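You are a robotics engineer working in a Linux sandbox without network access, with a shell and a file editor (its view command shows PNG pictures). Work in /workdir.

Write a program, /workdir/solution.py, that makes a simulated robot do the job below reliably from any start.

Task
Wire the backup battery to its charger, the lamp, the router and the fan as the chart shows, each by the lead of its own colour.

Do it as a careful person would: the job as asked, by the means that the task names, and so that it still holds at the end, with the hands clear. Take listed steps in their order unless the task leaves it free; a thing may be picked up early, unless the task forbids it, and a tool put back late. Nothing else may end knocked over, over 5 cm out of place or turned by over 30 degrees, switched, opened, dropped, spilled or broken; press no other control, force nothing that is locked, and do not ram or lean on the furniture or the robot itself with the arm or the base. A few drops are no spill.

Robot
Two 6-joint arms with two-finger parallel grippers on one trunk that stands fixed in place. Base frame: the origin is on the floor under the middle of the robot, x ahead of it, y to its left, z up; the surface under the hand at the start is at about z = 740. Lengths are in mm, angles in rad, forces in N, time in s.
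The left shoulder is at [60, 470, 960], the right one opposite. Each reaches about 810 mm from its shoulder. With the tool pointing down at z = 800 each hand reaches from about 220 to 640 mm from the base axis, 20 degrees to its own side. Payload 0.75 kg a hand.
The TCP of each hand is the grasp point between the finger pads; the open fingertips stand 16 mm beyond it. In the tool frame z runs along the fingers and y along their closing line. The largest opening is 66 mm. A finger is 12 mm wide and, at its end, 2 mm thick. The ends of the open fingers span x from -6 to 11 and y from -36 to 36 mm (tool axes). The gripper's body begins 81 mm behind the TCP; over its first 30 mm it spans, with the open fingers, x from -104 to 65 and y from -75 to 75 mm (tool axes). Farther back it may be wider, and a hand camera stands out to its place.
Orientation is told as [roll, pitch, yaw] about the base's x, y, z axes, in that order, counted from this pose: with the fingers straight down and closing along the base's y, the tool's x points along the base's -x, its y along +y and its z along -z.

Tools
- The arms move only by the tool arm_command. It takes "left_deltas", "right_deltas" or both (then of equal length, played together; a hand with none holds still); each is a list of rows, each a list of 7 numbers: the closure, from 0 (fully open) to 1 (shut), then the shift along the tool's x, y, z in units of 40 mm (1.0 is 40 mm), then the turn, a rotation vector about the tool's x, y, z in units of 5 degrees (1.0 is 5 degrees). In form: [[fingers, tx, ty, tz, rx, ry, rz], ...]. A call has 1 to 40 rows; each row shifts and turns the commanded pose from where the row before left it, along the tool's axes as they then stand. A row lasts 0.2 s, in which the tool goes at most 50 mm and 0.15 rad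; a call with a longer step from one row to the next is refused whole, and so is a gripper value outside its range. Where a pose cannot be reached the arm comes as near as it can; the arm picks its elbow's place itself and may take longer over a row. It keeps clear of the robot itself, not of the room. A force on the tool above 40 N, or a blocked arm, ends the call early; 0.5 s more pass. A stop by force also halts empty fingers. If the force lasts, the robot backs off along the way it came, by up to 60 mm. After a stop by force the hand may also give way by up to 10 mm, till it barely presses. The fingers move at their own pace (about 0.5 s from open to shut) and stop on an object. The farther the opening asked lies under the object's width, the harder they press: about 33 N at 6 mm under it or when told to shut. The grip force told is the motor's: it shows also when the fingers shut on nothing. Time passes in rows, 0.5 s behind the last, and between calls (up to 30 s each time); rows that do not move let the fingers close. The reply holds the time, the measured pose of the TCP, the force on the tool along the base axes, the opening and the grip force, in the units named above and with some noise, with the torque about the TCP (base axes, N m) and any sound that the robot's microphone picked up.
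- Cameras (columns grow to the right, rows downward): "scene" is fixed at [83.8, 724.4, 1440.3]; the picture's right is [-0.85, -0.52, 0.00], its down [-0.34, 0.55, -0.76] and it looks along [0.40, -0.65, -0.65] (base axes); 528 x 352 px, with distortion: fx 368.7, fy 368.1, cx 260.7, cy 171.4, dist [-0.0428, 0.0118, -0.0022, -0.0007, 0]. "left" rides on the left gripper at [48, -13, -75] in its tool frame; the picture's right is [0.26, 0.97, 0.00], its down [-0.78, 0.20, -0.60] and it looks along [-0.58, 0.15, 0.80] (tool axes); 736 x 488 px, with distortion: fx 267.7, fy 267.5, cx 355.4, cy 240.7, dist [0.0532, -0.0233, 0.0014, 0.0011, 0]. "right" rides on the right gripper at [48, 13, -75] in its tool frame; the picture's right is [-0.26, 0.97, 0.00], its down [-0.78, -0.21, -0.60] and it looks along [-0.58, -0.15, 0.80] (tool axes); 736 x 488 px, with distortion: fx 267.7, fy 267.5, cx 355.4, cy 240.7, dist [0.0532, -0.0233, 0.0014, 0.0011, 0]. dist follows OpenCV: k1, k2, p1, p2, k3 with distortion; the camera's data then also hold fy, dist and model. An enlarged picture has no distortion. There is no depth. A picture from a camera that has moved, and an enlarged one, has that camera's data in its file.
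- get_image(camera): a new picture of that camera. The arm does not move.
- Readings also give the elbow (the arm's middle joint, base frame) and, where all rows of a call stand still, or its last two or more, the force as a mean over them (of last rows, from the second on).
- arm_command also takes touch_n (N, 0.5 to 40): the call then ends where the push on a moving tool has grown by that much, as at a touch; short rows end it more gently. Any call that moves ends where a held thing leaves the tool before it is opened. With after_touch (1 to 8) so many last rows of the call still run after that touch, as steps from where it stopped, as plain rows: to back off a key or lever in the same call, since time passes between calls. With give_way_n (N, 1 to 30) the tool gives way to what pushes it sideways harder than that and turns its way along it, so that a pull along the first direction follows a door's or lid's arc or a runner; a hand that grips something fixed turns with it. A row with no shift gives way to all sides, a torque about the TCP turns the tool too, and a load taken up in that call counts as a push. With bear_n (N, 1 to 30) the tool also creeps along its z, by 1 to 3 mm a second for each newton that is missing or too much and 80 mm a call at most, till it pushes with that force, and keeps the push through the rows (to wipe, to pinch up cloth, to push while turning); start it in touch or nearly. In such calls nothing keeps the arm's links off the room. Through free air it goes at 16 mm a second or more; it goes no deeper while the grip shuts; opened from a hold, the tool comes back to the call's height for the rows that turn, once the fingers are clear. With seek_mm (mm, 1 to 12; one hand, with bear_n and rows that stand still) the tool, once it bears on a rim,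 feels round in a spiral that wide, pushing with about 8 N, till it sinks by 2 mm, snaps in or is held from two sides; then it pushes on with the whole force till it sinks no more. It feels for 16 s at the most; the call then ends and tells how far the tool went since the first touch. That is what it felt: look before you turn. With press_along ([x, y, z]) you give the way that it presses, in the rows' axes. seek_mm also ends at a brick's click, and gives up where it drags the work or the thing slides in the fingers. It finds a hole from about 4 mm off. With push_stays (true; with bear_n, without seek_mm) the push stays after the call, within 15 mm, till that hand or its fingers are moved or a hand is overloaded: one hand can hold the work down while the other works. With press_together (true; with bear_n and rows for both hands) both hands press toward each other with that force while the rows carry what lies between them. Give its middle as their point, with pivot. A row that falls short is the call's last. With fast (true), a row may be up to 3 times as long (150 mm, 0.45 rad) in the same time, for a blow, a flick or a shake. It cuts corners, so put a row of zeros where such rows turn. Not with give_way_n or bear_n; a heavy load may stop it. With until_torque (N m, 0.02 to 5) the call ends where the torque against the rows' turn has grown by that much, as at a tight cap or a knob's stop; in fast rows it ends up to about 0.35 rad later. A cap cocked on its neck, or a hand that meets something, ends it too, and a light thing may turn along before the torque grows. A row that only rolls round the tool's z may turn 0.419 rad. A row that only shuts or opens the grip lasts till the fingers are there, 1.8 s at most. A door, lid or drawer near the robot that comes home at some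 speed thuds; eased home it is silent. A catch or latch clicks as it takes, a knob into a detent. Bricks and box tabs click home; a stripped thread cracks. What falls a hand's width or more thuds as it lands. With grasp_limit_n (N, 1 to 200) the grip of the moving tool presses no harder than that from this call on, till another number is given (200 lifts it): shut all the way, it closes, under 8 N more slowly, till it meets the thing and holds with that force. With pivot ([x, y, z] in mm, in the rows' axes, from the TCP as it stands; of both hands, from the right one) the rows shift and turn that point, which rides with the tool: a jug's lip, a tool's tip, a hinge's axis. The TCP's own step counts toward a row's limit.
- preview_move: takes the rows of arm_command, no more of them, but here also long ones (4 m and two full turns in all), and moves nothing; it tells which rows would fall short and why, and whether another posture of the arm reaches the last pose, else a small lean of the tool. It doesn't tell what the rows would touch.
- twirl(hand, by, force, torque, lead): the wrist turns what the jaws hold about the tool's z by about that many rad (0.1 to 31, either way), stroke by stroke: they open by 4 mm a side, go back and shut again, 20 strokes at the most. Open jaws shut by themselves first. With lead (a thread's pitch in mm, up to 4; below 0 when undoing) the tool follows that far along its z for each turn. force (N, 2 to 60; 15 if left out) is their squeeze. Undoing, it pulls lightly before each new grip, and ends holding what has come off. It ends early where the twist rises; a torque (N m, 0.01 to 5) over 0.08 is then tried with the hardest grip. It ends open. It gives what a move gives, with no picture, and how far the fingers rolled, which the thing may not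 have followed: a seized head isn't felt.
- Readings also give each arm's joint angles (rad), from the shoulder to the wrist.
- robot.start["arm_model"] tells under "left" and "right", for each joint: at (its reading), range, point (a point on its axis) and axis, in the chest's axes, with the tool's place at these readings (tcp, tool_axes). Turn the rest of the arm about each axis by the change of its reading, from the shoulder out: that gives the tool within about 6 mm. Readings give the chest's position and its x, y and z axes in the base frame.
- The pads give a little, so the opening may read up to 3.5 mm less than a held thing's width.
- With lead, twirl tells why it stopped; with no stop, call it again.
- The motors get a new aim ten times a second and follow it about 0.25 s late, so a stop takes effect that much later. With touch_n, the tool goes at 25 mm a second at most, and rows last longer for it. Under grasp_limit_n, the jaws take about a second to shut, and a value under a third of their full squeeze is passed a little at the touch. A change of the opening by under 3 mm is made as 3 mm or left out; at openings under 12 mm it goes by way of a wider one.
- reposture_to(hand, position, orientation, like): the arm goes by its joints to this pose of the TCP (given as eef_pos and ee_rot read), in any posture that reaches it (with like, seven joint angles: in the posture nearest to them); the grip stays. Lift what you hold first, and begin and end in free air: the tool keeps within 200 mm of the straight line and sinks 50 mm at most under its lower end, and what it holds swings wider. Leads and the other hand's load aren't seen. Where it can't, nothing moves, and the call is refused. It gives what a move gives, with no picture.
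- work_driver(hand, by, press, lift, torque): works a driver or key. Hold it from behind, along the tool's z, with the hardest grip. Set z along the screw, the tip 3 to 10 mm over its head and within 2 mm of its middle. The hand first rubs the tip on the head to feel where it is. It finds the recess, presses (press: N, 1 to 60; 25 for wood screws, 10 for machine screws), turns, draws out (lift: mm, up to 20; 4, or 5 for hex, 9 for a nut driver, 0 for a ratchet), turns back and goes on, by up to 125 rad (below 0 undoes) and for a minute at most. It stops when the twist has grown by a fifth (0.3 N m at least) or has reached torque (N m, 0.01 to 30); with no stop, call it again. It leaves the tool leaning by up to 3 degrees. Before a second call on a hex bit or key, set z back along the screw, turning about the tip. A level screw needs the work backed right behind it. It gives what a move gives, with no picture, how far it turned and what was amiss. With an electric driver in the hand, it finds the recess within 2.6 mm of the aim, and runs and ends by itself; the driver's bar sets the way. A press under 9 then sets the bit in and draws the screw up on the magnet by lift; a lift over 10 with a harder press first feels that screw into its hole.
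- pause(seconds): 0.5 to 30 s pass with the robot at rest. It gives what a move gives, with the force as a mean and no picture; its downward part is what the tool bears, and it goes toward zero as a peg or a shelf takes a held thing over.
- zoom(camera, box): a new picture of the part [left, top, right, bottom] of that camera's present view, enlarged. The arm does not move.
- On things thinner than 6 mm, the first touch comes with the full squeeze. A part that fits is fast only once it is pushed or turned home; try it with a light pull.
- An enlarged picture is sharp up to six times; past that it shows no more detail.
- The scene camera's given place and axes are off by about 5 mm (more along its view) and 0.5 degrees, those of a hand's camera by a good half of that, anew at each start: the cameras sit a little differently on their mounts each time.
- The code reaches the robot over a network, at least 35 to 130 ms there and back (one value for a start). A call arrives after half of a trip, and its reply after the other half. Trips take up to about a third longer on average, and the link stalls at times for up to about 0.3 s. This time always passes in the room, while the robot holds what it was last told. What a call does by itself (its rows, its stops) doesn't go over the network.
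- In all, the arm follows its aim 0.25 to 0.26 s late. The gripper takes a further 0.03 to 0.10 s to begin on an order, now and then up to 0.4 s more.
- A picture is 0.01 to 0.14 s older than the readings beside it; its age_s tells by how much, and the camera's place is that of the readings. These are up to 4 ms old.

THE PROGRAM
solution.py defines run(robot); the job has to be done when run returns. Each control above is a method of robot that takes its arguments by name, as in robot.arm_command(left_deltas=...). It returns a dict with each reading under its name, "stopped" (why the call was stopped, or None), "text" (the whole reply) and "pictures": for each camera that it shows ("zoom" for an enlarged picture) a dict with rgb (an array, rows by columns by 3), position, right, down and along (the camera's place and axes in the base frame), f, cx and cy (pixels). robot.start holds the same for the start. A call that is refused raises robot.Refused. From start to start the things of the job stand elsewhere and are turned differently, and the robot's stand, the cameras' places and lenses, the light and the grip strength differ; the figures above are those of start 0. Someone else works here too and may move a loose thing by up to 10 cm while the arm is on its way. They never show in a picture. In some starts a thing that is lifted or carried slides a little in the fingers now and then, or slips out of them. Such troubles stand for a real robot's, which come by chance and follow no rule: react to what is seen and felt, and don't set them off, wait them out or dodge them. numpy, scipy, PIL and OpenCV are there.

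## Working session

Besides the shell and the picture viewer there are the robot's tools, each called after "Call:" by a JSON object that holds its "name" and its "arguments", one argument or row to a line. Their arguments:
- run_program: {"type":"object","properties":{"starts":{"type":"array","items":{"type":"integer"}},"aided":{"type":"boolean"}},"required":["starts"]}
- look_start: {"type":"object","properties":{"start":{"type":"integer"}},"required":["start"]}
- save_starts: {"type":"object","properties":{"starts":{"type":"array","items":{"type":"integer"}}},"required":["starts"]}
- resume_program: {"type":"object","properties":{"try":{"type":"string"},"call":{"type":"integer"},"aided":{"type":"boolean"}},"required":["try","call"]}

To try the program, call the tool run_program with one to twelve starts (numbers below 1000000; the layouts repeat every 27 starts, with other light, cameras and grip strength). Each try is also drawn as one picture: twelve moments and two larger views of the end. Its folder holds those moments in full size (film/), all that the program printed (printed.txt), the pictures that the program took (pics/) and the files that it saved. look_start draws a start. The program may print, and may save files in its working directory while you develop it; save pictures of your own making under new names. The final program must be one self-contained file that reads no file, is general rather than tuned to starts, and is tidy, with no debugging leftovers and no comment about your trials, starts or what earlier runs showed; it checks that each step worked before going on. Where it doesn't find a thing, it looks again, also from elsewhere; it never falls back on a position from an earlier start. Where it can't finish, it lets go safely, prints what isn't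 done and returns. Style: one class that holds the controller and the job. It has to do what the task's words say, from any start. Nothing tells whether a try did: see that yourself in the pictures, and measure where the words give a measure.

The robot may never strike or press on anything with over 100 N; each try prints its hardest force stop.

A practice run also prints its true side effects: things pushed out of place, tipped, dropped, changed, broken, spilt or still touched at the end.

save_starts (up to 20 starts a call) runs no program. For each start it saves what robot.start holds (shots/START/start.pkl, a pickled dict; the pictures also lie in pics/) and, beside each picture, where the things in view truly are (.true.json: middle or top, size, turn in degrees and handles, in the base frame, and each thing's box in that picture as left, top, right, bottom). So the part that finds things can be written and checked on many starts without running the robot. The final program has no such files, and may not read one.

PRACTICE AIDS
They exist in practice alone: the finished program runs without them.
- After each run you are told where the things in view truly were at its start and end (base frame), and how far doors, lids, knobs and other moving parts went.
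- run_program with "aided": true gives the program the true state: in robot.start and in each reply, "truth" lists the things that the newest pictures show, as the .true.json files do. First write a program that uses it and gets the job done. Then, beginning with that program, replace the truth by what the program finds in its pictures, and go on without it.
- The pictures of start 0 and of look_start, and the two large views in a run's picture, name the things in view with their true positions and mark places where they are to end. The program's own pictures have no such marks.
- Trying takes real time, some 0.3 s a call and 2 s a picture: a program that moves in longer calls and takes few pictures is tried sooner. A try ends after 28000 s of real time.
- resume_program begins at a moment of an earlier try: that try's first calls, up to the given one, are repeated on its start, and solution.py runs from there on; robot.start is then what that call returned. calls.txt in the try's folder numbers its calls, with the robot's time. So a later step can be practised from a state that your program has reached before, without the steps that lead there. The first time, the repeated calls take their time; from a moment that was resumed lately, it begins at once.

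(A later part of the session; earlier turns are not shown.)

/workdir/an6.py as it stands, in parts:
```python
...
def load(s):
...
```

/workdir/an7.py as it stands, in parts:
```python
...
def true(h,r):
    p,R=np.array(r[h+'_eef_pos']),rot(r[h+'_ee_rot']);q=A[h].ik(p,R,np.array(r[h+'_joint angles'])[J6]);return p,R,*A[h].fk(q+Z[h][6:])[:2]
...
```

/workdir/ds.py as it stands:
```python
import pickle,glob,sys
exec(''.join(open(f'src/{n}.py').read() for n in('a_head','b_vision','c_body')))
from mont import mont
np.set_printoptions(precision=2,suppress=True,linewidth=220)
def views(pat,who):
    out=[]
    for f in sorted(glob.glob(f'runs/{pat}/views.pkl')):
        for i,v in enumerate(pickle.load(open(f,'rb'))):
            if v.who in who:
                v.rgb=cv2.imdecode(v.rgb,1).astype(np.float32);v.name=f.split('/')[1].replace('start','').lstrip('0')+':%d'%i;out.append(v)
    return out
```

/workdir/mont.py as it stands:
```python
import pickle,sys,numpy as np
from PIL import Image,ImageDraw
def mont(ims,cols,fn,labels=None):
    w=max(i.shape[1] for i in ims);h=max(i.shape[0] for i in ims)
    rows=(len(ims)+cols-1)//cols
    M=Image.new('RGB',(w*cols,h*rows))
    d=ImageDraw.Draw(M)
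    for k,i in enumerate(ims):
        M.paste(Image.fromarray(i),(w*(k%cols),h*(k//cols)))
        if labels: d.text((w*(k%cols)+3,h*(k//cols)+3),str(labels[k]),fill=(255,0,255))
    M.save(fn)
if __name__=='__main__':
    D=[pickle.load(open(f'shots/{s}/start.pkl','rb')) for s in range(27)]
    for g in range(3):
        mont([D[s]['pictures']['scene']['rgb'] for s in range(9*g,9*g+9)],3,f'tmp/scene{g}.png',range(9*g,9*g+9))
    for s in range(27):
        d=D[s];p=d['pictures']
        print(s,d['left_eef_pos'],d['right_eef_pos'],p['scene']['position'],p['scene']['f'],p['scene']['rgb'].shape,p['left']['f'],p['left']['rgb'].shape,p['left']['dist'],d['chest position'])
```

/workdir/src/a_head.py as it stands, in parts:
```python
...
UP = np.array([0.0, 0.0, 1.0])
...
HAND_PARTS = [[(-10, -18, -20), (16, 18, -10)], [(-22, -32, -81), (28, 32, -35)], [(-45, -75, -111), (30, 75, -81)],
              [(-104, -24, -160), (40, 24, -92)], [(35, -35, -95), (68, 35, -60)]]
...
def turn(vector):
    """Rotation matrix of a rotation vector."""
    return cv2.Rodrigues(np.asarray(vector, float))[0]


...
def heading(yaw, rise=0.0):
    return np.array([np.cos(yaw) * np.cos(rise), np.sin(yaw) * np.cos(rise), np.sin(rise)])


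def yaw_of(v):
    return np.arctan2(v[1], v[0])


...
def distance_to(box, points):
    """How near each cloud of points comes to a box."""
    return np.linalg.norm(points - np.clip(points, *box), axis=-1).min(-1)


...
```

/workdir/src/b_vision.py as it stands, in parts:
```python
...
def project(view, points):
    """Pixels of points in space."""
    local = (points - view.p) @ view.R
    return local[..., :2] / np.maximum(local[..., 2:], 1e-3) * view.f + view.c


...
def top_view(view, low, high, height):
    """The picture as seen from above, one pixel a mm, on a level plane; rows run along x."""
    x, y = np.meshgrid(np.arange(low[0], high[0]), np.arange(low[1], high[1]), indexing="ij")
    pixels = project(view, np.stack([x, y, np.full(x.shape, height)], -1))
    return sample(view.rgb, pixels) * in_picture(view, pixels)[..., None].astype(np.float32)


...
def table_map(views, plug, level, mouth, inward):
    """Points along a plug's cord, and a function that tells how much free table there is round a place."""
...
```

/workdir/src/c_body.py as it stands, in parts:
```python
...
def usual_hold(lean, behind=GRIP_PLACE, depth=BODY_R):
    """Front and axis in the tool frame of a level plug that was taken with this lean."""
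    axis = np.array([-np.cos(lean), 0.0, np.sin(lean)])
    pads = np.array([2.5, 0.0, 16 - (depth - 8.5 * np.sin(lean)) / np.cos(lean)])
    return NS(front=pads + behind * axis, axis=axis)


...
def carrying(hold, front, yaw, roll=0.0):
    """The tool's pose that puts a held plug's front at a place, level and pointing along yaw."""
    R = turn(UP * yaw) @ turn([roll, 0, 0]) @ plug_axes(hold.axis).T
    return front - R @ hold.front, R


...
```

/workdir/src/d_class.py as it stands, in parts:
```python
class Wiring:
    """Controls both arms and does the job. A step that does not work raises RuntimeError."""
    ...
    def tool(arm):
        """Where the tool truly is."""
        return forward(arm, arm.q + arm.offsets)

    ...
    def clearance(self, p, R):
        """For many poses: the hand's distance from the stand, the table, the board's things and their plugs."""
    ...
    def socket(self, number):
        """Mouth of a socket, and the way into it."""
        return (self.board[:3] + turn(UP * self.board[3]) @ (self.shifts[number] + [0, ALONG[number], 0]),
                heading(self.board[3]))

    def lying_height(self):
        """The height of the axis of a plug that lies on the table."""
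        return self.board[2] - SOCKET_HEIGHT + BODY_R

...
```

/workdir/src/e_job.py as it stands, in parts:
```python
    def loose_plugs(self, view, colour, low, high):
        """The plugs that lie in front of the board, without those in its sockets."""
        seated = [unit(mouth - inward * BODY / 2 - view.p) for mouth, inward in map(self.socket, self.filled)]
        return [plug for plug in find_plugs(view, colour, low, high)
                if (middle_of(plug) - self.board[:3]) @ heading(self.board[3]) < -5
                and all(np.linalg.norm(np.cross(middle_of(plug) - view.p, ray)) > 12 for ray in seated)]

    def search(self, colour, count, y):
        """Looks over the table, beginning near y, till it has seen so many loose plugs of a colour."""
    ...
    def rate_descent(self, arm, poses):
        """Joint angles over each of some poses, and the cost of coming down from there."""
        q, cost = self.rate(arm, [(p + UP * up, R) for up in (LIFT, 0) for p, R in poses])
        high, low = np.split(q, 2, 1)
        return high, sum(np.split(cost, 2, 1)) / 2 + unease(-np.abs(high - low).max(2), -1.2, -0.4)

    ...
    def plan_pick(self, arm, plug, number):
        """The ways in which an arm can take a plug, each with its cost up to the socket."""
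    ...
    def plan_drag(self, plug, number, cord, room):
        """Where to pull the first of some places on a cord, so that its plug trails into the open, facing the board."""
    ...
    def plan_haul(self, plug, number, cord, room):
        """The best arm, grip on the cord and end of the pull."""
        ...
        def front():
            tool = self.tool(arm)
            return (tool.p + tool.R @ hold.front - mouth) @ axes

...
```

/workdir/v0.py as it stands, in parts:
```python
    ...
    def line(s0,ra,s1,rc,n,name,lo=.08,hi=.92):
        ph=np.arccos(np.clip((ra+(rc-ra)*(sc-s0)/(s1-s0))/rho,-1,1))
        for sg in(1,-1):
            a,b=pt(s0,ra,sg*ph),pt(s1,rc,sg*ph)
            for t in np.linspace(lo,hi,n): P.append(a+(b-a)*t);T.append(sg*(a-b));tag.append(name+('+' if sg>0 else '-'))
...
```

View /workdir/tmp/a.png

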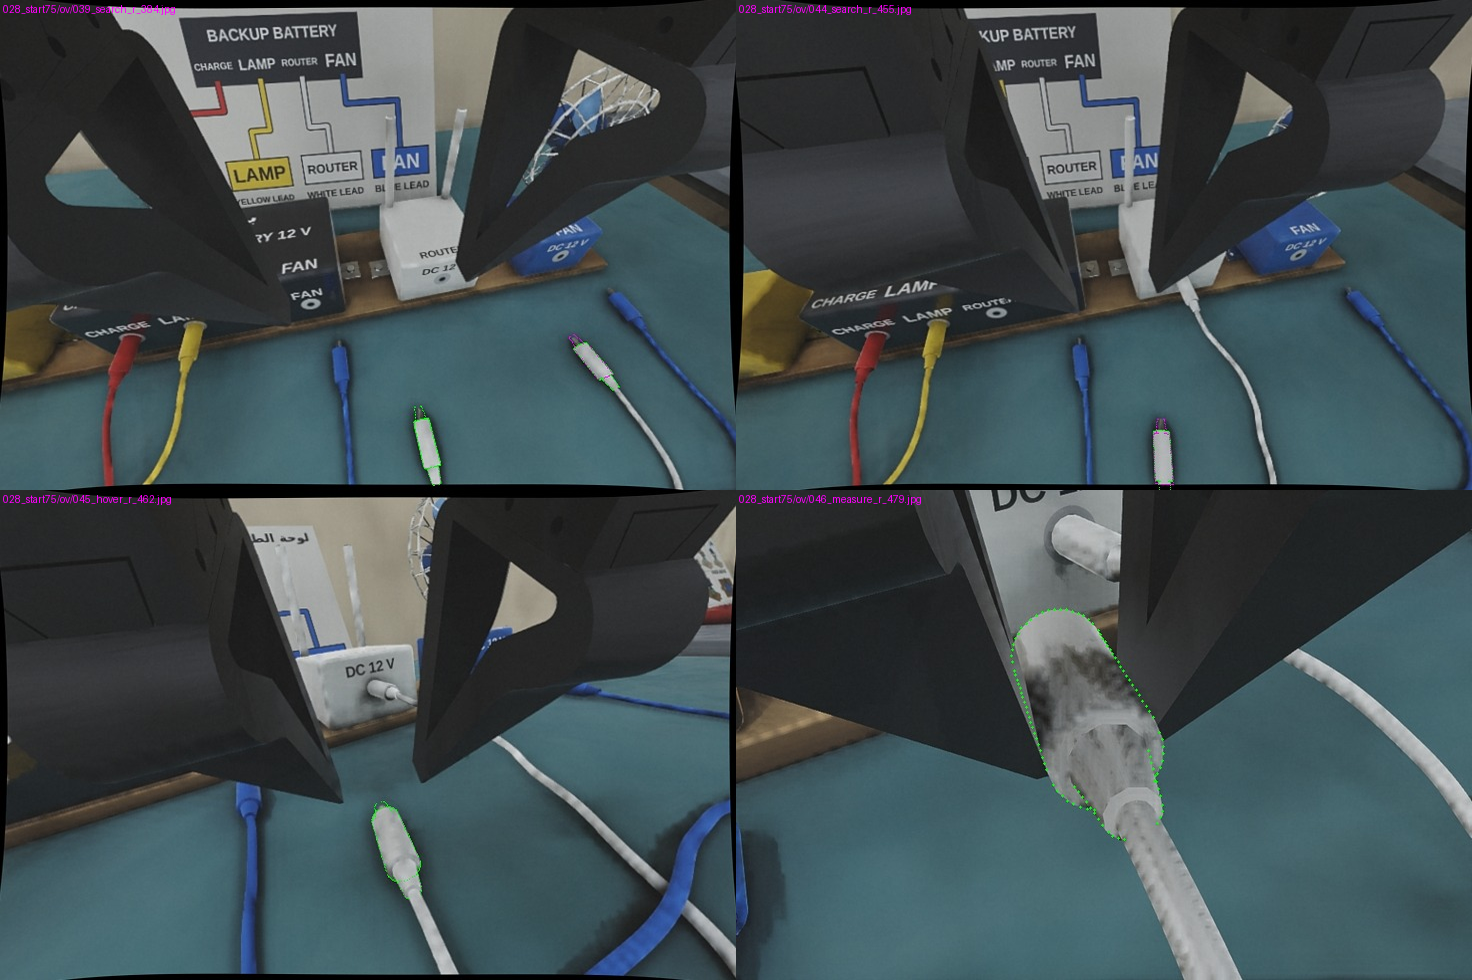

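```bash
cd /workdir && cp -r src bak/src_028 && cat > hv.py <<'E'
from ds import *
import time
exec(open('src/d_class.py').read()+open('src/e_job.py').read())
log=print
ims=[]
def setup(r,s,ii,c,n):
    V=[v for v in views('%03d_start%d'%(r,s),['search','haul']) if int(v.name.split(':')[1]) in ii];v=V[0]
    st=pickle.load(open('shots/%d/start.pkl'%(s%27),'rb'))
    W=Wiring(NS(start=st,Refused=KeyError))
    W.board=np.r_[(v.sockets[3][0]+v.sockets[4][0])/2,yaw_of(v.sockets[0][1])];W.filled=v.done
    P=[p for v in V for p in W.loose_plugs(v,c,(160,v.tool.p[1]-280),(660,v.tool.p[1]+280)) if p.match>.7];plug=min(P,key=lambda p:np.linalg.norm(p.front-W.socket(n)[0]))
    return V,W,plug
if __name__=='__main__':
  for r,s,ii,c,n in eval(sys.argv[1]):
    V,W,plug=setup(r,s,ii,c,n)
    print(r,s,'plug',(plug.front-W.board[:3])@turn(UP*W.board[3]),round(np.degrees(yaw_of(plug.axis)-W.board[3])),'pick',[round(min([p.cost for p in W.plan_pick(a,plug,n)],default=np.inf),1) for a in W.arms])
    t=time.time();cord,room=table_map(V,plug,W.lying_height(),*W.socket(n))
    if len(sys.argv)>2:
        for i,q in enumerate(cord): print('  ',q.length,q.point,round(np.degrees(q.yaw)),room(q.point[None]),W.plan_drag(plug,n,cord[i:],room))
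    low=plug.front[:2]-[330,230]
    im=np.max([top_view(v,low,low+459.5,W.lying_height()) for v in V],0)
    g=np.stack(np.meshgrid(np.arange(460),np.arange(460),indexing='ij'),-1)+low
    im=(im*(0.7+np.minimum(room(g),30)[...,None]/50)).clip(0,255).astype(np.uint8)
    I=lambda x:tuple(int(a) for a in (x[:2]-low)[::-1])
    for q in cord: cv2.line(im,I(q.point),I(q.point+5*heading(q.yaw)),(0,255,0),1)
    for k in W.filled: m,i=W.socket(k);cv2.line(im,I(m),I(m-i*80),(0,0,0),1)
    try:
        arm,q,d=W.plan_haul(plug,n,cord,room);print(s,arm.hand,d.first[0],d.last[0],time.time()-t)
        for (a,A),col in ((d.first,(255,0,255)),(d.last,(255,128,0))):
            h=33*(1-getattr(d,'closure',.64))
            for sg in(1,-1): cv2.line(im,I(a+A@[-6,h*sg,16]),I(a+A@[11,h*sg,16]),col,2)
    except RuntimeError as e: print(s,e)
    ims.append(im[::-1,::-1])
  mont(ims,3,'tmp/a.png',['']*len(ims))
E
python hv.py '[(28,75,(55,56,57),"blue",5),(28,75,(75,76,77),"blue",5)]' v; python - <<'E'
import json,glob
f=sorted(glob.glob('/workdir/shots/21/pics/*scene*.true.json'))[0]
for t in json.load(open(f)) if isinstance(json.load(open(f)),list) else json.load(open(f)).values(): print(str(t)[:260])
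E
```

```text
28 75 plug [  -9.05 -109.4   -35.25] -63 pick [inf, inf]
   55 [459.   -76.   745.76] -59 [29.] namespace(end=array([ 393.52, -137.74,  745.76]), yaw=np.float64(0.14284292544724353), cost=np.float64(4.299371262851824))
   65 [449.   -63.   745.76] -54 [28.] namespace(end=array([389.54, -99.95, 745.76]), yaw=np.float64(-0.25668282142534826), cost=np.float64(6.32205662621273))
   75 [446.   -60.   745.76] -53 [25.] namespace(end=array([386.54, -96.95, 745.76]), yaw=np.float64(-0.27780715875695433), cost=np.float64(9.929949262085932))
   85 [427.   -45.   745.76] -29 [6.59] namespace(end=array([423.21, -15.24, 745.76]), yaw=np.float64(-1.064106318000384), cost=np.float64(inf))
   95 [424.   -43.   745.76] -26 [4.] namespace(end=array([420.21, -13.24, 745.76]), yaw=np.float64(-1.0512399704035198), cost=np.float64(inf))
   115 [402.   -38.   745.76] 6 [4.2] namespace(end=array([398.21,  -8.24, 745.76]), yaw=np.float64(-0.9361341055864829), cost=np.float64(inf))
   125 [399.   -39.   745.76] 8 [5.] namespace(end=array([395.21,  -9.24, 745.76]), yaw=np.float64(-0.9154774006761572), cost=np.float64(inf))
   135 [384.   -44.   745.76] 33 [10.6] namespace(end=array([ 303.96, -119.46,  745.76]), yaw=np.float64(-0.02926618529449864), cost=np.float64(inf))
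   145 [380.   -48.   745.76] 43 [10.6] namespace(end=array([ 286.57, -106.06,  745.76]), yaw=np.float64(-0.09431785050157016), cost=np.float64(inf))
   155 [372.   -65.   745.76] 87 [7.59] namespace(end=array([368.21, -35.24, 745.76]), yaw=np.float64(-0.6580616865553174), cost=np.float64(inf))
   165 [372.   -68.   745.76] 89 [6.59] namespace(end=array([368.21, -38.24, 745.76]), yaw=np.float64(-0.6416361958627608), cost=np.float64(inf))
   185 [378.   -97.   745.76] 85 [2.8] namespace(end=array([374.21, -67.24, 745.76]), yaw=np.float64(-0.4824554213425585), cost=np.float64(inf))
   195 [ 377.   -106.    745.76] 87 [3.] namespace(end=array([373.21, -76.24, 745.76]), yaw=np.float64(-0.4126267032349968), cost=np.float64(inf))
   205 [ 376.   -115.    745.76] 86 [2.] namespace(end=array([372.21, -85.24, 745.76]), yaw=np.float64(-0.3396277274288238), cost=np.float64(inf))
   215 [ 376.   -118.    745.76] 84 [2.2] namespace(end=array([372.21, -88.24, 745.76]), yaw=np.float64(-0.31556728989811395), cost=np.float64(inf))
   225 [ 374.   -133.    745.76] 76 [4.2] namespace(end=array([ 370.21, -103.24,  745.76]), yaw=np.float64(-0.1866924073649735), cost=np.float64(inf))
   235 [ 371.   -141.    745.76] 76 [7.39] namespace(end=array([ 367.21, -111.24,  745.76]), yaw=np.float64(-0.11501808410099226), cost=np.float64(inf))
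   245 [ 370.   -145.    745.76] 78 [4.2] namespace(end=array([ 366.21, -115.24,  745.76]), yaw=np.float64(-0.0804085670812546), cost=np.float64(inf))
75 its cord lies where no hand can take it
28 75 plug [  -9.77 -109.56  -34.57] -63 pick [inf, inf]
   55 [459.   -78.   745.76] -61 [29.] namespace(end=array([ 393.39, -102.4 ,  745.76]), yaw=np.float64(-0.24493468900485474), cost=np.float64(4.266417373440611))
   65 [453.   -69.   745.76] -58 [35.] namespace(end=array([ 393.54, -105.95,  745.76]), yaw=np.float64(-0.2077821507691611), cost=np.float64(5.067990011757999))
   75 [439.   -54.   745.76] -43 [21.97] namespace(end=array([ 387.09, -127.52,  745.76]), yaw=np.float64(0.027687075249666217), cost=np.float64(10.601739051647968))
   85 [435.   -51.   745.76] -39 [18.18] namespace(end=array([384.07, -99.02, 745.76]), yaw=np.float64(-0.25483655974953756), cost=np.float64(17.984282326663227))
   95 [422.   -43.   745.76] -22 [6.39] namespace(end=array([418.21, -13.24, 745.76]), yaw=np.float64(-1.0431824608364888), cost=np.float64(inf))
   105 [415.   -42.   745.76] -15 [2.8] namespace(end=array([411.21, -12.24, 745.76]), yaw=np.float64(-1.0016959971416195), cost=np.float64(inf))
   115 [402.   -39.   745.76] -2 [1.] namespace(end=array([398.21,  -9.24, 745.76]), yaw=np.float64(-0.9366125251619342), cost=np.float64(inf))
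   125 [393.   -40.   745.76] 15 [5.6] namespace(end=array([389.21, -10.24, 745.76]), yaw=np.float64(-0.8836900064542601), cost=np.float64(inf))
   135 [383.   -45.   745.76] 32 [9.2] namespace(end=array([ 302.96, -120.46,  745.76]), yaw=np.float64(-0.024376663631289746), cost=np.float64(inf))
   145 [380.   -47.   745.76] 39 [10.6] namespace(end=array([ 286.57, -105.06,  745.76]), yaw=np.float64(-0.10033516644337093), cost=np.float64(inf))
   155 [372.   -66.   745.76] 86 [6.59] namespace(end=array([368.21, -36.24, 745.76]), yaw=np.float64(-0.656368681956237), cost=np.float64(inf))
   165 [372.   -69.   745.76] 89 [5.6] namespace(end=array([368.21, -39.24, 745.76]), yaw=np.float64(-0.6397947522086715), cost=np.float64(inf))
   185 [377.   -97.   745.76] 86 [2.] namespace(end=array([373.21, -67.24, 745.76]), yaw=np.float64(-0.4823401149244365), cost=np.float64(inf))
   195 [ 377.   -106.    745.76] 89 [3.] namespace(end=array([373.21, -76.24, 745.76]), yaw=np.float64(-0.4160145118781681), cost=np.float64(inf))
   205 [ 377.   -115.    745.76] 85 [3.] namespace(end=array([373.21, -85.24, 745.76]), yaw=np.float64(-0.3455667139687628), cost=np.float64(inf))
   215 [ 377.   -118.    745.76] 83 [3.6] namespace(end=array([373.21, -88.24, 745.76]), yaw=np.float64(-0.32122534057288554), cost=np.float64(inf))
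   225 [ 374.   -133.    745.76] 76 [3.6] namespace(end=array([ 370.21, -103.24,  745.76]), yaw=np.float64(-0.18894211428684668), cost=np.float64(inf))
   235 [ 372.   -138.    745.76] 75 [7.2] namespace(end=array([ 368.21, -108.24,  745.76]), yaw=np.float64(-0.1434436079236349), cost=np.float64(inf))
   245 [ 369.   -152.    745.76] 84 [3.] namespace(end=array([ 365.21, -122.24,  745.76]), yaw=np.float64(-0.022157696346120213), cost=np.float64(inf))
haul cost 13.60123965406887
75 right [438.6  -53.85 757.56] [ 386.66 -127.53  765.56] 0.6633858680725098
0.0
[{'name': 'red lead', 'centre': [242.0, 109.0, 742.0], 'corners': [[326.0, -51.0, 746.0], [342.0, 259.0, 746.0], [232.0, 248.0, 742.0], [217.0, -28.0, 742.0]], 'top_z': 746.0, 'box': [225, 201, 325, 323]}, {'name': 'red plug', 'centre': [365.0, 258.0, 746.0], 
```

View /workdir/tmp/a.png

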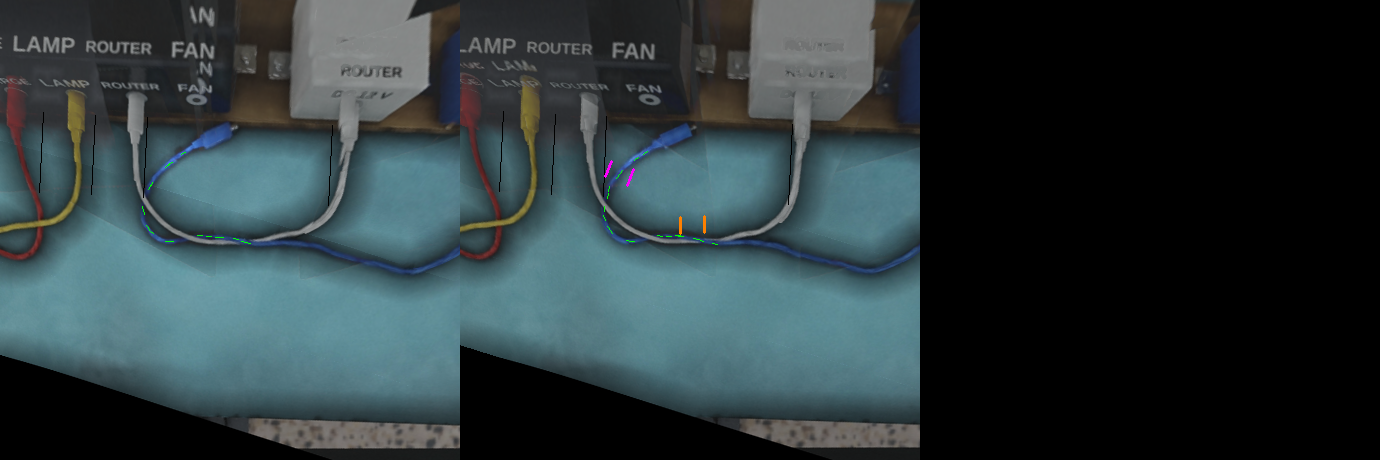

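```bash
cd /workdir && python - <<'E'
import json,glob
f=sorted(glob.glob('/workdir/shots/21/pics/*scene*.true.json'))[0]
d=json.load(open(f))
for k,v in d.items():
    if isinstance(v,list):
        for t in v:
            if 'lead' not in t['name'] and 'plug' not in t['name']: t.pop('box',0);print(str(t)[:230])
E
cat > tmp/x.py <<'E'
import sys;sys.path.insert(0,'.')
from hv import *
V,W,plug=setup(28,75,(55,56,57),"blue",5)
print(W.board)
for L in (17,25,35,45,55):
  for skew in (0,.25,.5,.65,.8):
    leans=[0,.2,.35,.5,.65,.8]
    poses=[carrying(usual_hold(l,0),plug.front-plug.axis*L,yaw_of(plug.axis)+skew) for l in leans]
    p,R=map(np.array,zip(*poses))
    print(L,skew,W.clearance(p,R),W.rate_descent(W.arms[1],poses)[1].min(0))
E
python tmp/x.py
```

```text
{'name': 'wiring chart', 'centre': [785.0, -98.0, 873.0], 'size': [420.0, 193.0, 265.0], 'yaw': -96.0, 'tilt': 0, 'foot_top_z': [740.0, 1005.0]}
[497.83 -15.84 781.33  -0.04]
17 0 [0. 0. 0. 0. 0. 0.] [inf inf inf inf inf inf]
17 0.25 [0. 0. 0. 0. 0. 0.] [inf inf inf inf inf inf]
17 0.5 [0.   0.   0.   0.   0.5  4.46] [ inf  inf  inf  inf  inf 3.81]
17 0.65 [0.   0.   0.   0.   3.2  5.27] [ inf  inf  inf  inf  inf 2.65]
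17 0.8 [0.   0.   0.   1.58 5.97 5.27] [ inf  inf  inf  inf 1.81 2.14]
25 0 [0. 0. 0. 0. 0. 0.] [inf inf inf inf inf inf]
25 0.25 [0. 0. 0. 0. 0. 0.] [inf inf inf inf inf inf]
25 0.5 [0.   0.   0.   0.33 3.63 3.98] [inf inf inf inf inf inf]
25 0.65 [0.   0.   0.   2.68 6.81 5.26] [ inf  inf  inf  inf 2.07 2.79]
25 0.8 [0.   0.   1.07 5.2  9.59 5.26] [ inf  inf  inf 2.03 1.11 2.22]
35 0 [0. 0. 0. 0. 0. 0.] [inf inf inf inf inf inf]
35 0.25 [0. 0. 0. 0. 0. 0.] [inf inf inf inf inf inf]
35 0.5 [0. 0. 0. 0. 0. 0.] [inf inf inf inf inf inf]
35 0.65 [0.   0.   3.31 2.74 3.74 3.94] [inf inf inf inf inf inf]
35 0.8 [0.   1.19 5.59 8.19 7.52 5.25] [ inf  inf 2.07 1.4  1.6  2.33]
45 0 [0. 0. 0. 0. 0. 0.] [inf inf inf inf inf inf]
45 0.25 [0. 0. 0. 0. 0. 0.] [inf inf inf inf inf inf]
45 0.5 [0.   0.   0.   0.   0.   1.44] [inf inf inf inf inf inf]
45 0.65 [0.   0.93 0.98 0.44 2.67 2.14] [inf inf inf inf inf inf]
45 0.8 [0.   1.23 2.82 2.45 4.86 5.24] [ inf  inf  inf  inf 2.35 2.47]
55 0 [0. 0. 0. 0. 0. 0.] [inf inf inf inf inf inf]
55 0.25 [0.   0.06 0.   0.43 0.   2.07] [inf inf inf inf inf inf]
55 0.5 [0.   0.92 1.7  0.43 2.42 2.5 ] [inf inf inf inf inf inf]
55 0.65 [0.   0.92 2.48 1.25 4.84 4.54] [ inf  inf  inf  inf 3.11 3.67]
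55 0.8 [1.   3.41 2.5  6.42 6.16 5.23] [ inf  inf  inf 2.   2.14 2.63]
```

```bash
cd /workdir && cat > tmp/x.py <<'E'
import sys;sys.path.insert(0,'.')
from ds import *
V=views('028_start75',['hover','haul','gap_at'])
V={int(v.name.split(':')[1]):v for v in V}
ims=[]
for i in (45,55,84,50):
    v=V[i];im=v.rgb.clip(0,255).astype(np.uint8)
    b=np.r_[(v.sockets[3][0]+v.sockets[4][0])/2,yaw_of(v.sockets[0][1])]
    for (x,z),col in (((-10,-42),(255,0,0)),((0,-42),(255,255,0)),((-10,-26),(0,255,0)),((0,-26),(0,255,255)),((0,45),(255,0,255))):
        P=b[:3]+np.array([(x,y,z) for y in range(-420,100,10)])@turn(UP*b[3]).T
        for u in project(v,P): cv2.circle(im,tuple(int(a) for a in np.clip(u,-1e4,1e4).round()),1,col,-1)
    ims.append(im[::-1,::-1])
mont(ims,2,'tmp/a.png',['']*4)
E
python tmp/x.py
```

```text
(no output)
```

View /workdir/tmp/a.png

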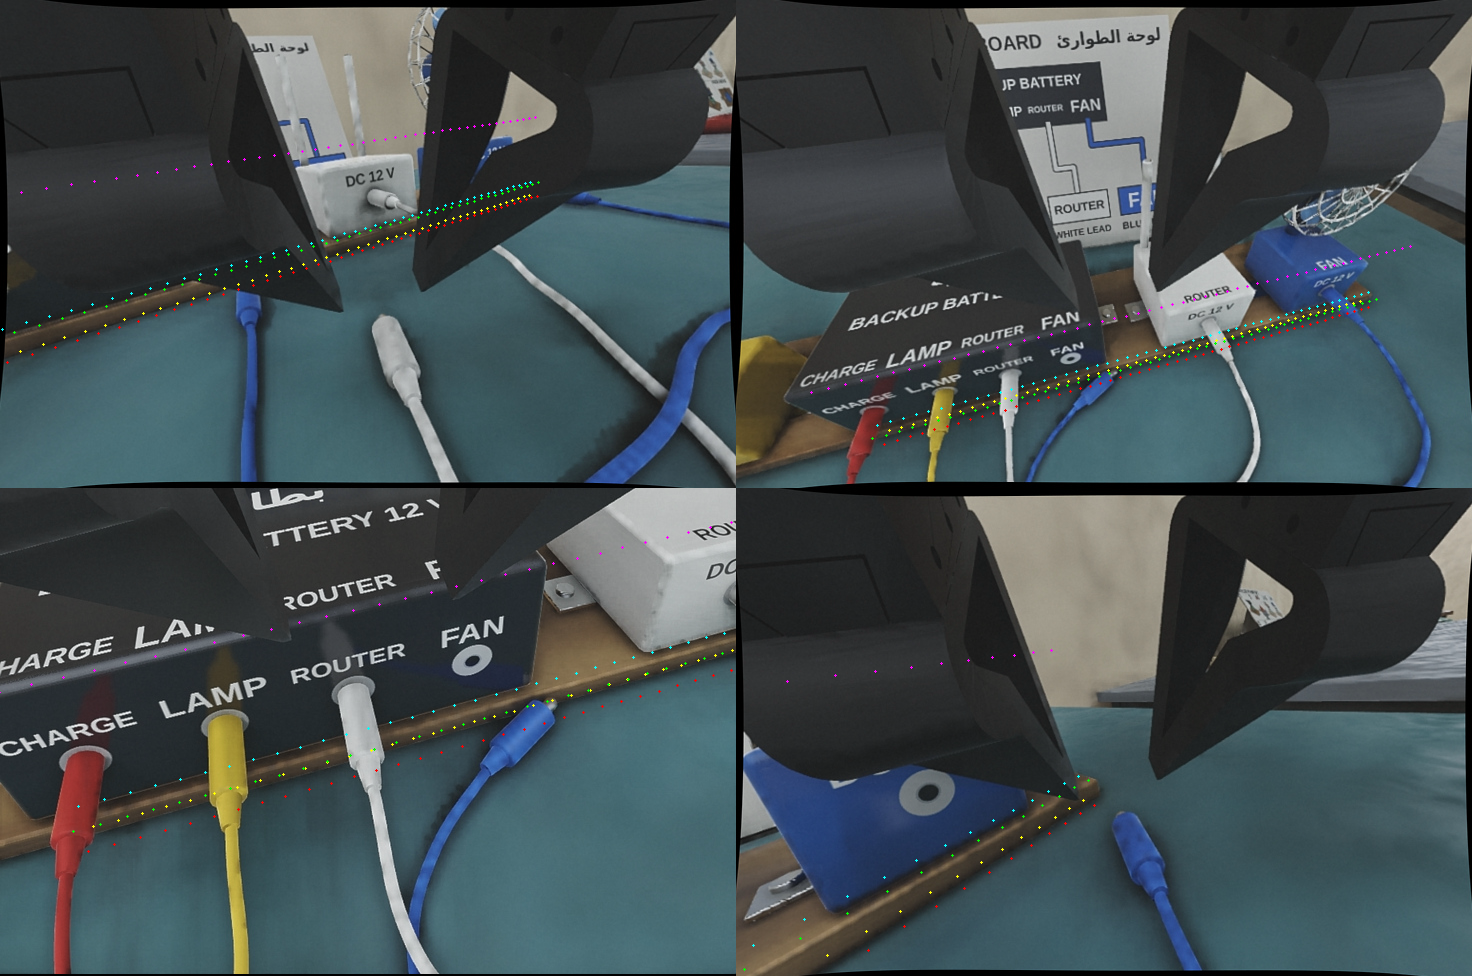

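```bash
cd /workdir && ls runs/028_start75/ runs/028_start75/film | head -30; cat > tmp/x.py <<'E'
import sys;sys.path.insert(0,'.')
from ds import *
from PIL import Image
V=views('028_start75',['hover','search'])
V={int(v.name.split(':')[1]):v for v in V}
ims=[]
for i,h in ((50,14.85),(39,33)):
    v=V[i];im=(v.rgb*1.6).clip(0,255).astype(np.uint8)
    # grid on the inner plane of each finger
    for s in (1,-1):
        for z in range(16,-60,-10):
            for x in range(-20,31,5):
                u=project(v,v.tool.p+v.tool.R@[x,s*h,z]);cv2.circle(im,tuple(int(a) for a in np.clip(u,-1e4,1e4).round()),2 if x==0 else 1,(255,0,0) if x==0 else (0,255,0) if s>0 else (255,255,0),-1)
    ims.append(im[::-1,::-1])
F=sorted(glob.glob('runs/028_start75/film/*'))
for f in (F[1],F[2]): ims.append(np.array(Image.open(f).convert('RGB').resize((736,488))))
mont(ims,2,'tmp/a.png',['']*4)
E
python tmp/x.py
```

```text
runs/028_start75/:
calls.pkl
calls.txt
film
film.png
log.txt
ov
pics
printed.txt
solution.py
views.pkl

runs/028_start75/film:
00_0s.png
01_38s.png
02_85s.png
03_123s.png
04_198s.png
05_275s.png
06_427s.png
07_588s.png
08_730s.png
09_856s.png
10_1054s.png
11_1184s.png
```

View /workdir/tmp/a.png

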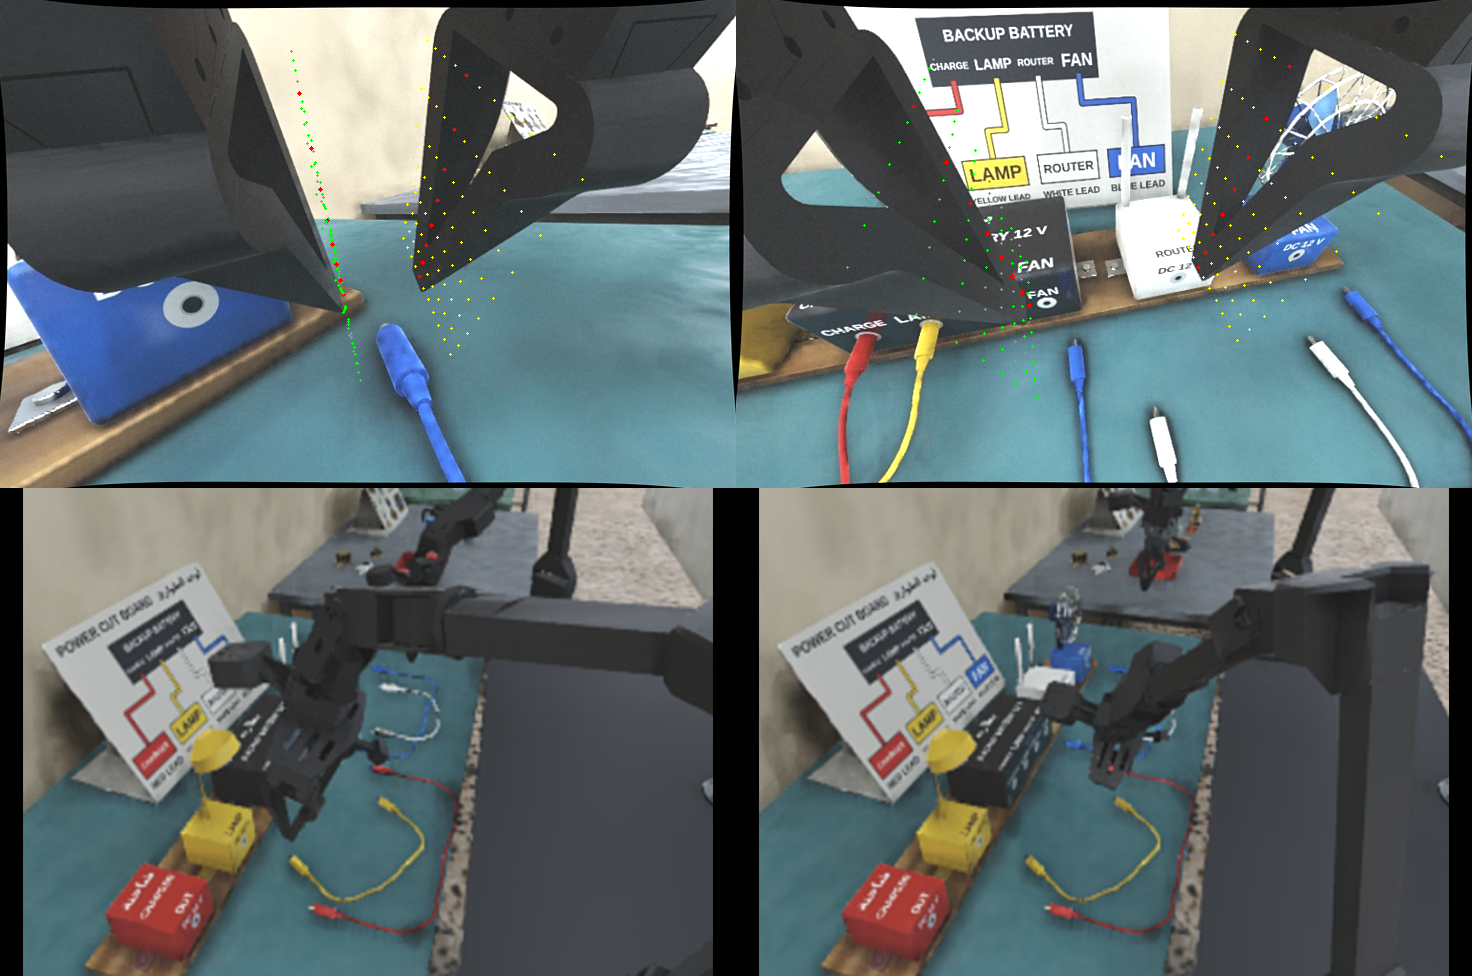

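```bash
cd /workdir && cat > tmp/x.py <<'E'
import sys;sys.path.insert(0,'.')
from hv import *
V,W,plug=setup(28,75,(55,56,57),"blue",5)
def box(a,b,st=12): return np.stack(np.meshgrid(*[np.linspace(u,v,int((v-u)/st)+2) for u,v in zip(a,b)]),-1).reshape(-1,3)
def hand(h):
    f=np.concatenate([box((-4,0,16),(9,3,16)),box((-7,0,2),(12,6,2)),box((-10,0,-20),(16,12,-10)),box((-22,0,-81),(28,26,-35))])+[0,h,0]
    return np.concatenate([f,f*[1,-1,1]]+[box(*p) for p in HAND_PARTS[2:]])
OB=np.array([[(0,-107,-42),(120,107,45)],[(0,-400,-42),(120,400,30)],[(-3,-420,-42),(130,420,-30)],[(-75,-26-6.4,-42),(0,-26+6.4,6.4)],[(-75,-211.5-6.4,-42),(0,-211.5+6.4,6.4)]])
for L in (17,25,35,45,55):
  for skew in (.25,.5,.65,.8,.95):
    leans=[0,.2,.35,.5,.65,.8]
    h=max(12,(8.5+6.4/np.sin(skew)+2)*np.tan(skew))
    poses=[carrying(usual_hold(l,0),plug.front-plug.axis*L,yaw_of(plug.axis)+skew) for l in leans]
    p,R=map(np.array,zip(*poses))
    pts=(p[:,None]+hand(h)@R.swapaxes(1,2)-W.board[:3])@turn(UP*W.board[3])
    D=np.array([distance_to(b,pts) for b in OB])
    print(L,skew,round(h),D.min(0),D.argmin(0))
E
python tmp/x.py; grep -l "haul " runs/02[1-8]*/log.txt | wc -l; ls -d runs/02[1-46-8]* | wc -l; grep -c "^haul [lr]" runs/02[1-8]*/log.txt | grep -v ':0' | tr '\n' ' '
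```

```text
17 0.25 12 [0. 0. 0. 0. 0. 0.] [0 0 0 0 0 0]
17 0.5 13 [0. 0. 0. 0. 0. 0.] [0 0 0 0 2 3]
17 0.65 16 [0. 0. 0. 0. 0. 0.] [0 0 0 0 2 3]
17 0.8 20 [0.   0.   0.   0.22 0.53 0.  ] [0 0 0 2 3 3]
17 0.95 26 [0.   0.   2.09 2.48 1.18 1.14] [0 0 2 2 3 3]
25 0.25 12 [0. 0. 0. 0. 0. 0.] [0 0 0 0 0 3]
25 0.5 13 [0. 0. 0. 0. 0. 0.] [0 0 0 0 3 3]
25 0.65 16 [0. 0. 0. 0. 0. 0.] [0 0 0 3 3 3]
25 0.8 20 [0. 0. 0. 0. 0. 0.] [0 0 3 3 3 3]
25 0.95 26 [0. 0. 0. 0. 0. 0.] [0 0 3 3 3 3]
35 0.25 12 [0. 0. 0. 0. 0. 0.] [0 0 0 0 3 3]
35 0.5 13 [0. 0. 0. 0. 0. 0.] [0 0 0 3 3 3]
35 0.65 16 [0. 0. 0. 0. 0. 0.] [0 0 3 3 3 3]
35 0.8 20 [0. 0. 0. 0. 0. 0.] [0 0 3 3 3 3]
35 0.95 26 [0. 0. 0. 0. 0. 0.] [0 3 3 3 3 3]
45 0.25 12 [0. 0. 0. 0. 0. 0.] [0 0 0 3 3 3]
45 0.5 13 [0. 0. 0. 0. 0. 0.] [0 0 3 3 3 3]
45 0.65 16 [0. 0. 0. 0. 0. 0.] [0 0 3 3 3 3]
45 0.8 20 [0. 0. 0. 0. 0. 0.] [0 3 3 3 3 3]
45 0.95 26 [0. 0. 0. 0. 0. 0.] [0 3 3 3 3 3]
55 0.25 12 [0. 0. 0. 0. 0. 0.] [0 0 3 3 3 3]
55 0.5 13 [0. 0. 0. 0. 0. 0.] [0 0 3 3 3 3]
55 0.65 16 [0. 0. 0. 0. 0. 0.] [0 3 3 3 3 3]
55 0.8 20 [0. 0. 0. 0. 0. 0.] [0 3 3 3 3 3]
55 0.95 26 [0. 0. 0. 0. 0. 0.] [3 3 3 3 3 3]
24
63
runs/023_start13/log.txt:2 runs/023_start14/log.txt:12 runs/023_start20/log.txt:1 runs/023_start21/log.txt:2 runs/023_start23/log.txt:1 runs/024_start13/log.txt:1 runs/024_start14/log.txt:13 runs/024_start23/log.txt:1 runs/024_start26/log.txt:1 runs/024_start7/log.txt:1 runs/026_start14/log.txt:1 runs/026_start30/log.txt:1 runs/026_start36/log.txt:1 runs/027_start34/log.txt:1 runs/027_start40/log.txt:1 runs/027_start45/log.txt:1 runs/028_start41/log.txt:1 runs/028_start47/log.txt:1 runs/028_start48/log.txt:7 runs/028_start50/log.txt:1 runs/028_start67/log.txt:1 runs/028_start74/log.txt:1 runs/028_start75/log.txt:5 runs/028_start77/log.txt:1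 
```

```bash
cd /workdir && cat > tmp/x.py <<'E'
import json,glob,re,numpy as np
np.set_printoptions(precision=0,suppress=True,linewidth=200)
def truth(s):
    d=json.load(open(sorted(glob.glob('shots/%d/pics/*scene*.true.json'%(s%27)))[0]))
    return [t for v in d.values() if isinstance(v,list) for t in v]
print([t for t in truth(21) if 'blue' in t['name']])
for f in sorted(glob.glob('runs/02[346-8]*/log.txt'),key=lambda f:int(re.search(r'start(\d+)',f)[1])%27):
    s=int(re.search(r'start(\d+)',f)[1]);L=open(f).read().split('\n');seq=[]
    b=np.array(re.findall(r'\[(.*?)\]',[l for l in L if re.match(r'\d+ \[',l)][-1])[0].split(),float)
    for l in L:
        m=re.match(r'== (\d) (\w+) (\w).*?\[(.*?)\] \[(.*?)\] \S+ (\S+)',l);h=re.match(r'haul [lr].*?\[(.*?)\] \[(.*?)\]',l)
        if m or h:
            p,a=(np.array(x.split(),float) for x in ((m[4],m[5]) if m else (h[1],h[2])))
            x=(p-b[:3])@[np.cos(b[3]),np.sin(b[3]),0];y=(p-b[:3])@[-np.sin(b[3]),np.cos(b[3]),0];th=np.degrees(np.arctan2(a[1],a[0])-b[3])
            seq.append((m[1]+('(%.0f,%.0f,%.0f° c%.0f)'%(x,y,th,float(m[6])) if float(m[6])>14 else '')) if m else 'H(%.0f,%.0f,%.0f°)'%(x,y,th))
    print(s%27,f[6:8],s,' '.join(seq)[:170])
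E
python tmp/x.py
```

```text
[{'name': 'blue lead', 'centre': [324.0, -256.0, 743.0], 'corners': [[425.0, -106.0, 746.0], [312.0, -114.0, 742.0], [290.0, -387.0, 744.0], [407.0, -414.0, 746.0]], 'top_z': 746.0, 'box': [249, 119, 306, 189]}, {'name': 'blue plug', 'centre': [429.0, -416.0, 746.0], 'size': [13.0, 13.0, 50.0], 'yaw': -95.0, 'tilt': 90, 'foot_top_z': [739.0, 753.0], 'box': [274, 114, 288, 120]}, {'name': 'blue plug', 'centre': [448.0, -108.0, 746.0], 'size': [13.0, 13.0, 50.0], 'yaw': -93.0, 'tilt': 90, 'foot_top_z': [740.0, 753.0], 'box': [232, 173, 250, 181]}]
0 26 27 2 0 1 3 6 4 7 5
1 27 28 2 0 3 1 6 4 5 7
2 27 29 0 2 1 3 6 4 7 5
3 26 30 0 2 3 1 6 4 7 H(-111,-72,7°) 5
4 27 31 0 2 1 3 4 6 5 7
5 27 32 2 0 1 3 6 4 7 5
6 26 33 2 0 1 3 4 6 7 5
7 27 34 2 0 1 H(-92,92,19°) 3 6 4 5 7
7 24 7 2 0 1 H(-91,93,19°) 3 6 4 5 7
8 27 35 2 0 1 3 4 6 7 5
9 26 36 2 0 3 1 6 4 7 H(-114,-75,12°) 5
10 27 37 2 0 3 1 6 4 7 5
11 27 38 0 2 1 3 6 4 5 7
12 27 39 2 0 1 3(-236,38,-67° c22) 3 6 4 7 5
13 27 40 0 H(-110,99,-3°) 2 1 3 6 4 7(-91,-244,21° c16) 5
13 28 67 0 H(-109,99,-2°) 2 1 3 6 4 7(-91,-244,21° c15) 5
13 23 13 0 2 2 2 H(-47,114,13°) 2 1 H(-12,207,76°) 3 6 4 5 7
13 24 13 0 H(-110,99,-3°) 2 2 1 3 6 4 5 7
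14 23 14 2 0 3 1 6 4 5 H(-15,-297,-92°) H(-13,-283,-72°) H(-31,-157,112°) H(-30,-149,100°) H(-24,-143,103°) H(-19,-134,91°) H(-20,-141,93°) H(-25,-154,102°) H(-19,-141,88°) H(-14,
14 24 14 2 0 3 1 6 4 5 H(-35,-274,-114°) H(-34,-274,-114°) H(-35,-275,-114°) H(-34,-274,-114°) H(-34,-274,-114°) H(-35,-275,-113°) H(-35,-274,-114°) H(-34,-275,-113°) H(-35,-275,-
14 26 14 2 0 3 1 6 4 5 H(-16,-296,-94°) 7
14 28 41 2 0 3 1 6 4 5 H(-10,-336,-64°) 7
15 27 42 2 0 3 1 6 4 5 7
16 26 43 2 0 1 3(-234,6,-76° c24) 3 6 4 5 7
17 26 44 2 0 3 1 6 4 7 5
18 27 45 2 0 1 3 6 4 7 5 5 H(-85,-119,-10°) 5
19 28 46 2 0 3 1 6 4 5 7
20 28 74 2 0 3 1 6 4 7 H(-15,-63,-43°) 5
20 23 20 2 0 3 1 6 4 7 H(-16,-65,-44°) 5
20 28 47 2 0 3 1 6 4 7 H(-42,-36,129°) 5
21 23 21 2 0 3 1 6 4 7 H(-10,-108,-61°) H(-9,-108,-61°) 5
21 24 21 2 0 3 1 6 4 6 5 7
21 28 75 2 0 3 1 6 4 7 H(-10,-110,-63°) H(-10,-110,-63°) H(-10,-109,-63°) H(-9,-110,-65°) H(-10,-111,-65°)
21 28 48 2 0 3 1 6 4 7 H(-8,-109,-60°) H(-9,-109,-61°) H(-9,-109,-61°) H(-9,-110,-62°) H(-9,-110,-63°) H(-8,-111,-65°) 4 H(-10,-142,-74°) 5
22 26 49 2 0 1 3 6 4 7 5
23 28 50 2 0 3 1 6 4 7 H(-52,47,29°) 5
23 28 77 2 0 3 1 6 4 7 H(-52,49,29°) 5
23 24 23 2 0 1 3 1 6 4 7 H(-53,49,28°) 5
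23 23 23 2 0 3 1 6 4 7 5 5 5 H(-96,34,37°) 5 5
24 23 24 2 0 1 3 6 4 5 7
24 26 51 0 2 1 3 6 4 5 7
24 28 78 2 0 0 1 3 6 4 5 7
25 24 25 0 2 1 3 4 6 5 7
25 28 52 0 2 1 3 1 4 6 5 7
25 26 25 0 2 1 3 1 4 6 5 7
26 24 26 2 0 1 3 6 H(-127,-134,-11°) 4 7 5
26 28 53 2 0 1 3 6 4 7 5
26 26 26 2 0 1 3 6 4 7 5
```

```bash
cd /workdir && cat > tmp/y.py <<'E'
import sys;sys.path.insert(0,'.')
from ds import *
import re
ims=[];names=[]
for lay in eval(sys.argv[1]):
    f=[f for f in sorted(glob.glob('runs/02[346-8]*/views.pkl')) if int(re.search(r'start(\d+)',f)[1])%27==lay][-1]
    V=views(f.split('/')[1],['survey','search']);S=V[-1].sockets;b=np.r_[(S[3][0]+S[4][0])/2,yaw_of(S[0][1])]
    st=pickle.load(open('shots/%d/start.pkl'%lay,'rb'));P=st['pictures']['scene']
    K=np.array([[P['f'],0,P['cx']],[0,P['fy'],P['cy']],[0,0,1]])
    v=NS(rgb=cv2.undistort(P['rgb'],K,np.array(P['dist'],float)).astype(np.float32),f=P['f'],c=np.array([P['cx'],P['cy']]),p=np.array(P['position']),R=np.transpose([P[k] for k in('right','down','along')]))
    low=np.round(b[:2])+[-320,-450];im=top_view(v,low,low+[350,900],745).clip(0,255).astype(np.uint8)
    for m,i in S: cv2.circle(im,tuple(int(a) for a in (m[:2]-low)[::-1]),5,(255,0,255),-1)
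    ims.append(cv2.resize(im[::-1,::-1],None,fx=.56,fy=.56,interpolation=cv2.INTER_AREA));names.append(str(lay))
mont(ims,3,'tmp/a.png',names)
E
python tmp/y.py '[14,20,21,23,3,9,7,13,26,18,0,1,2,4,5,6,8,10]'
```

```text
(no output)
```

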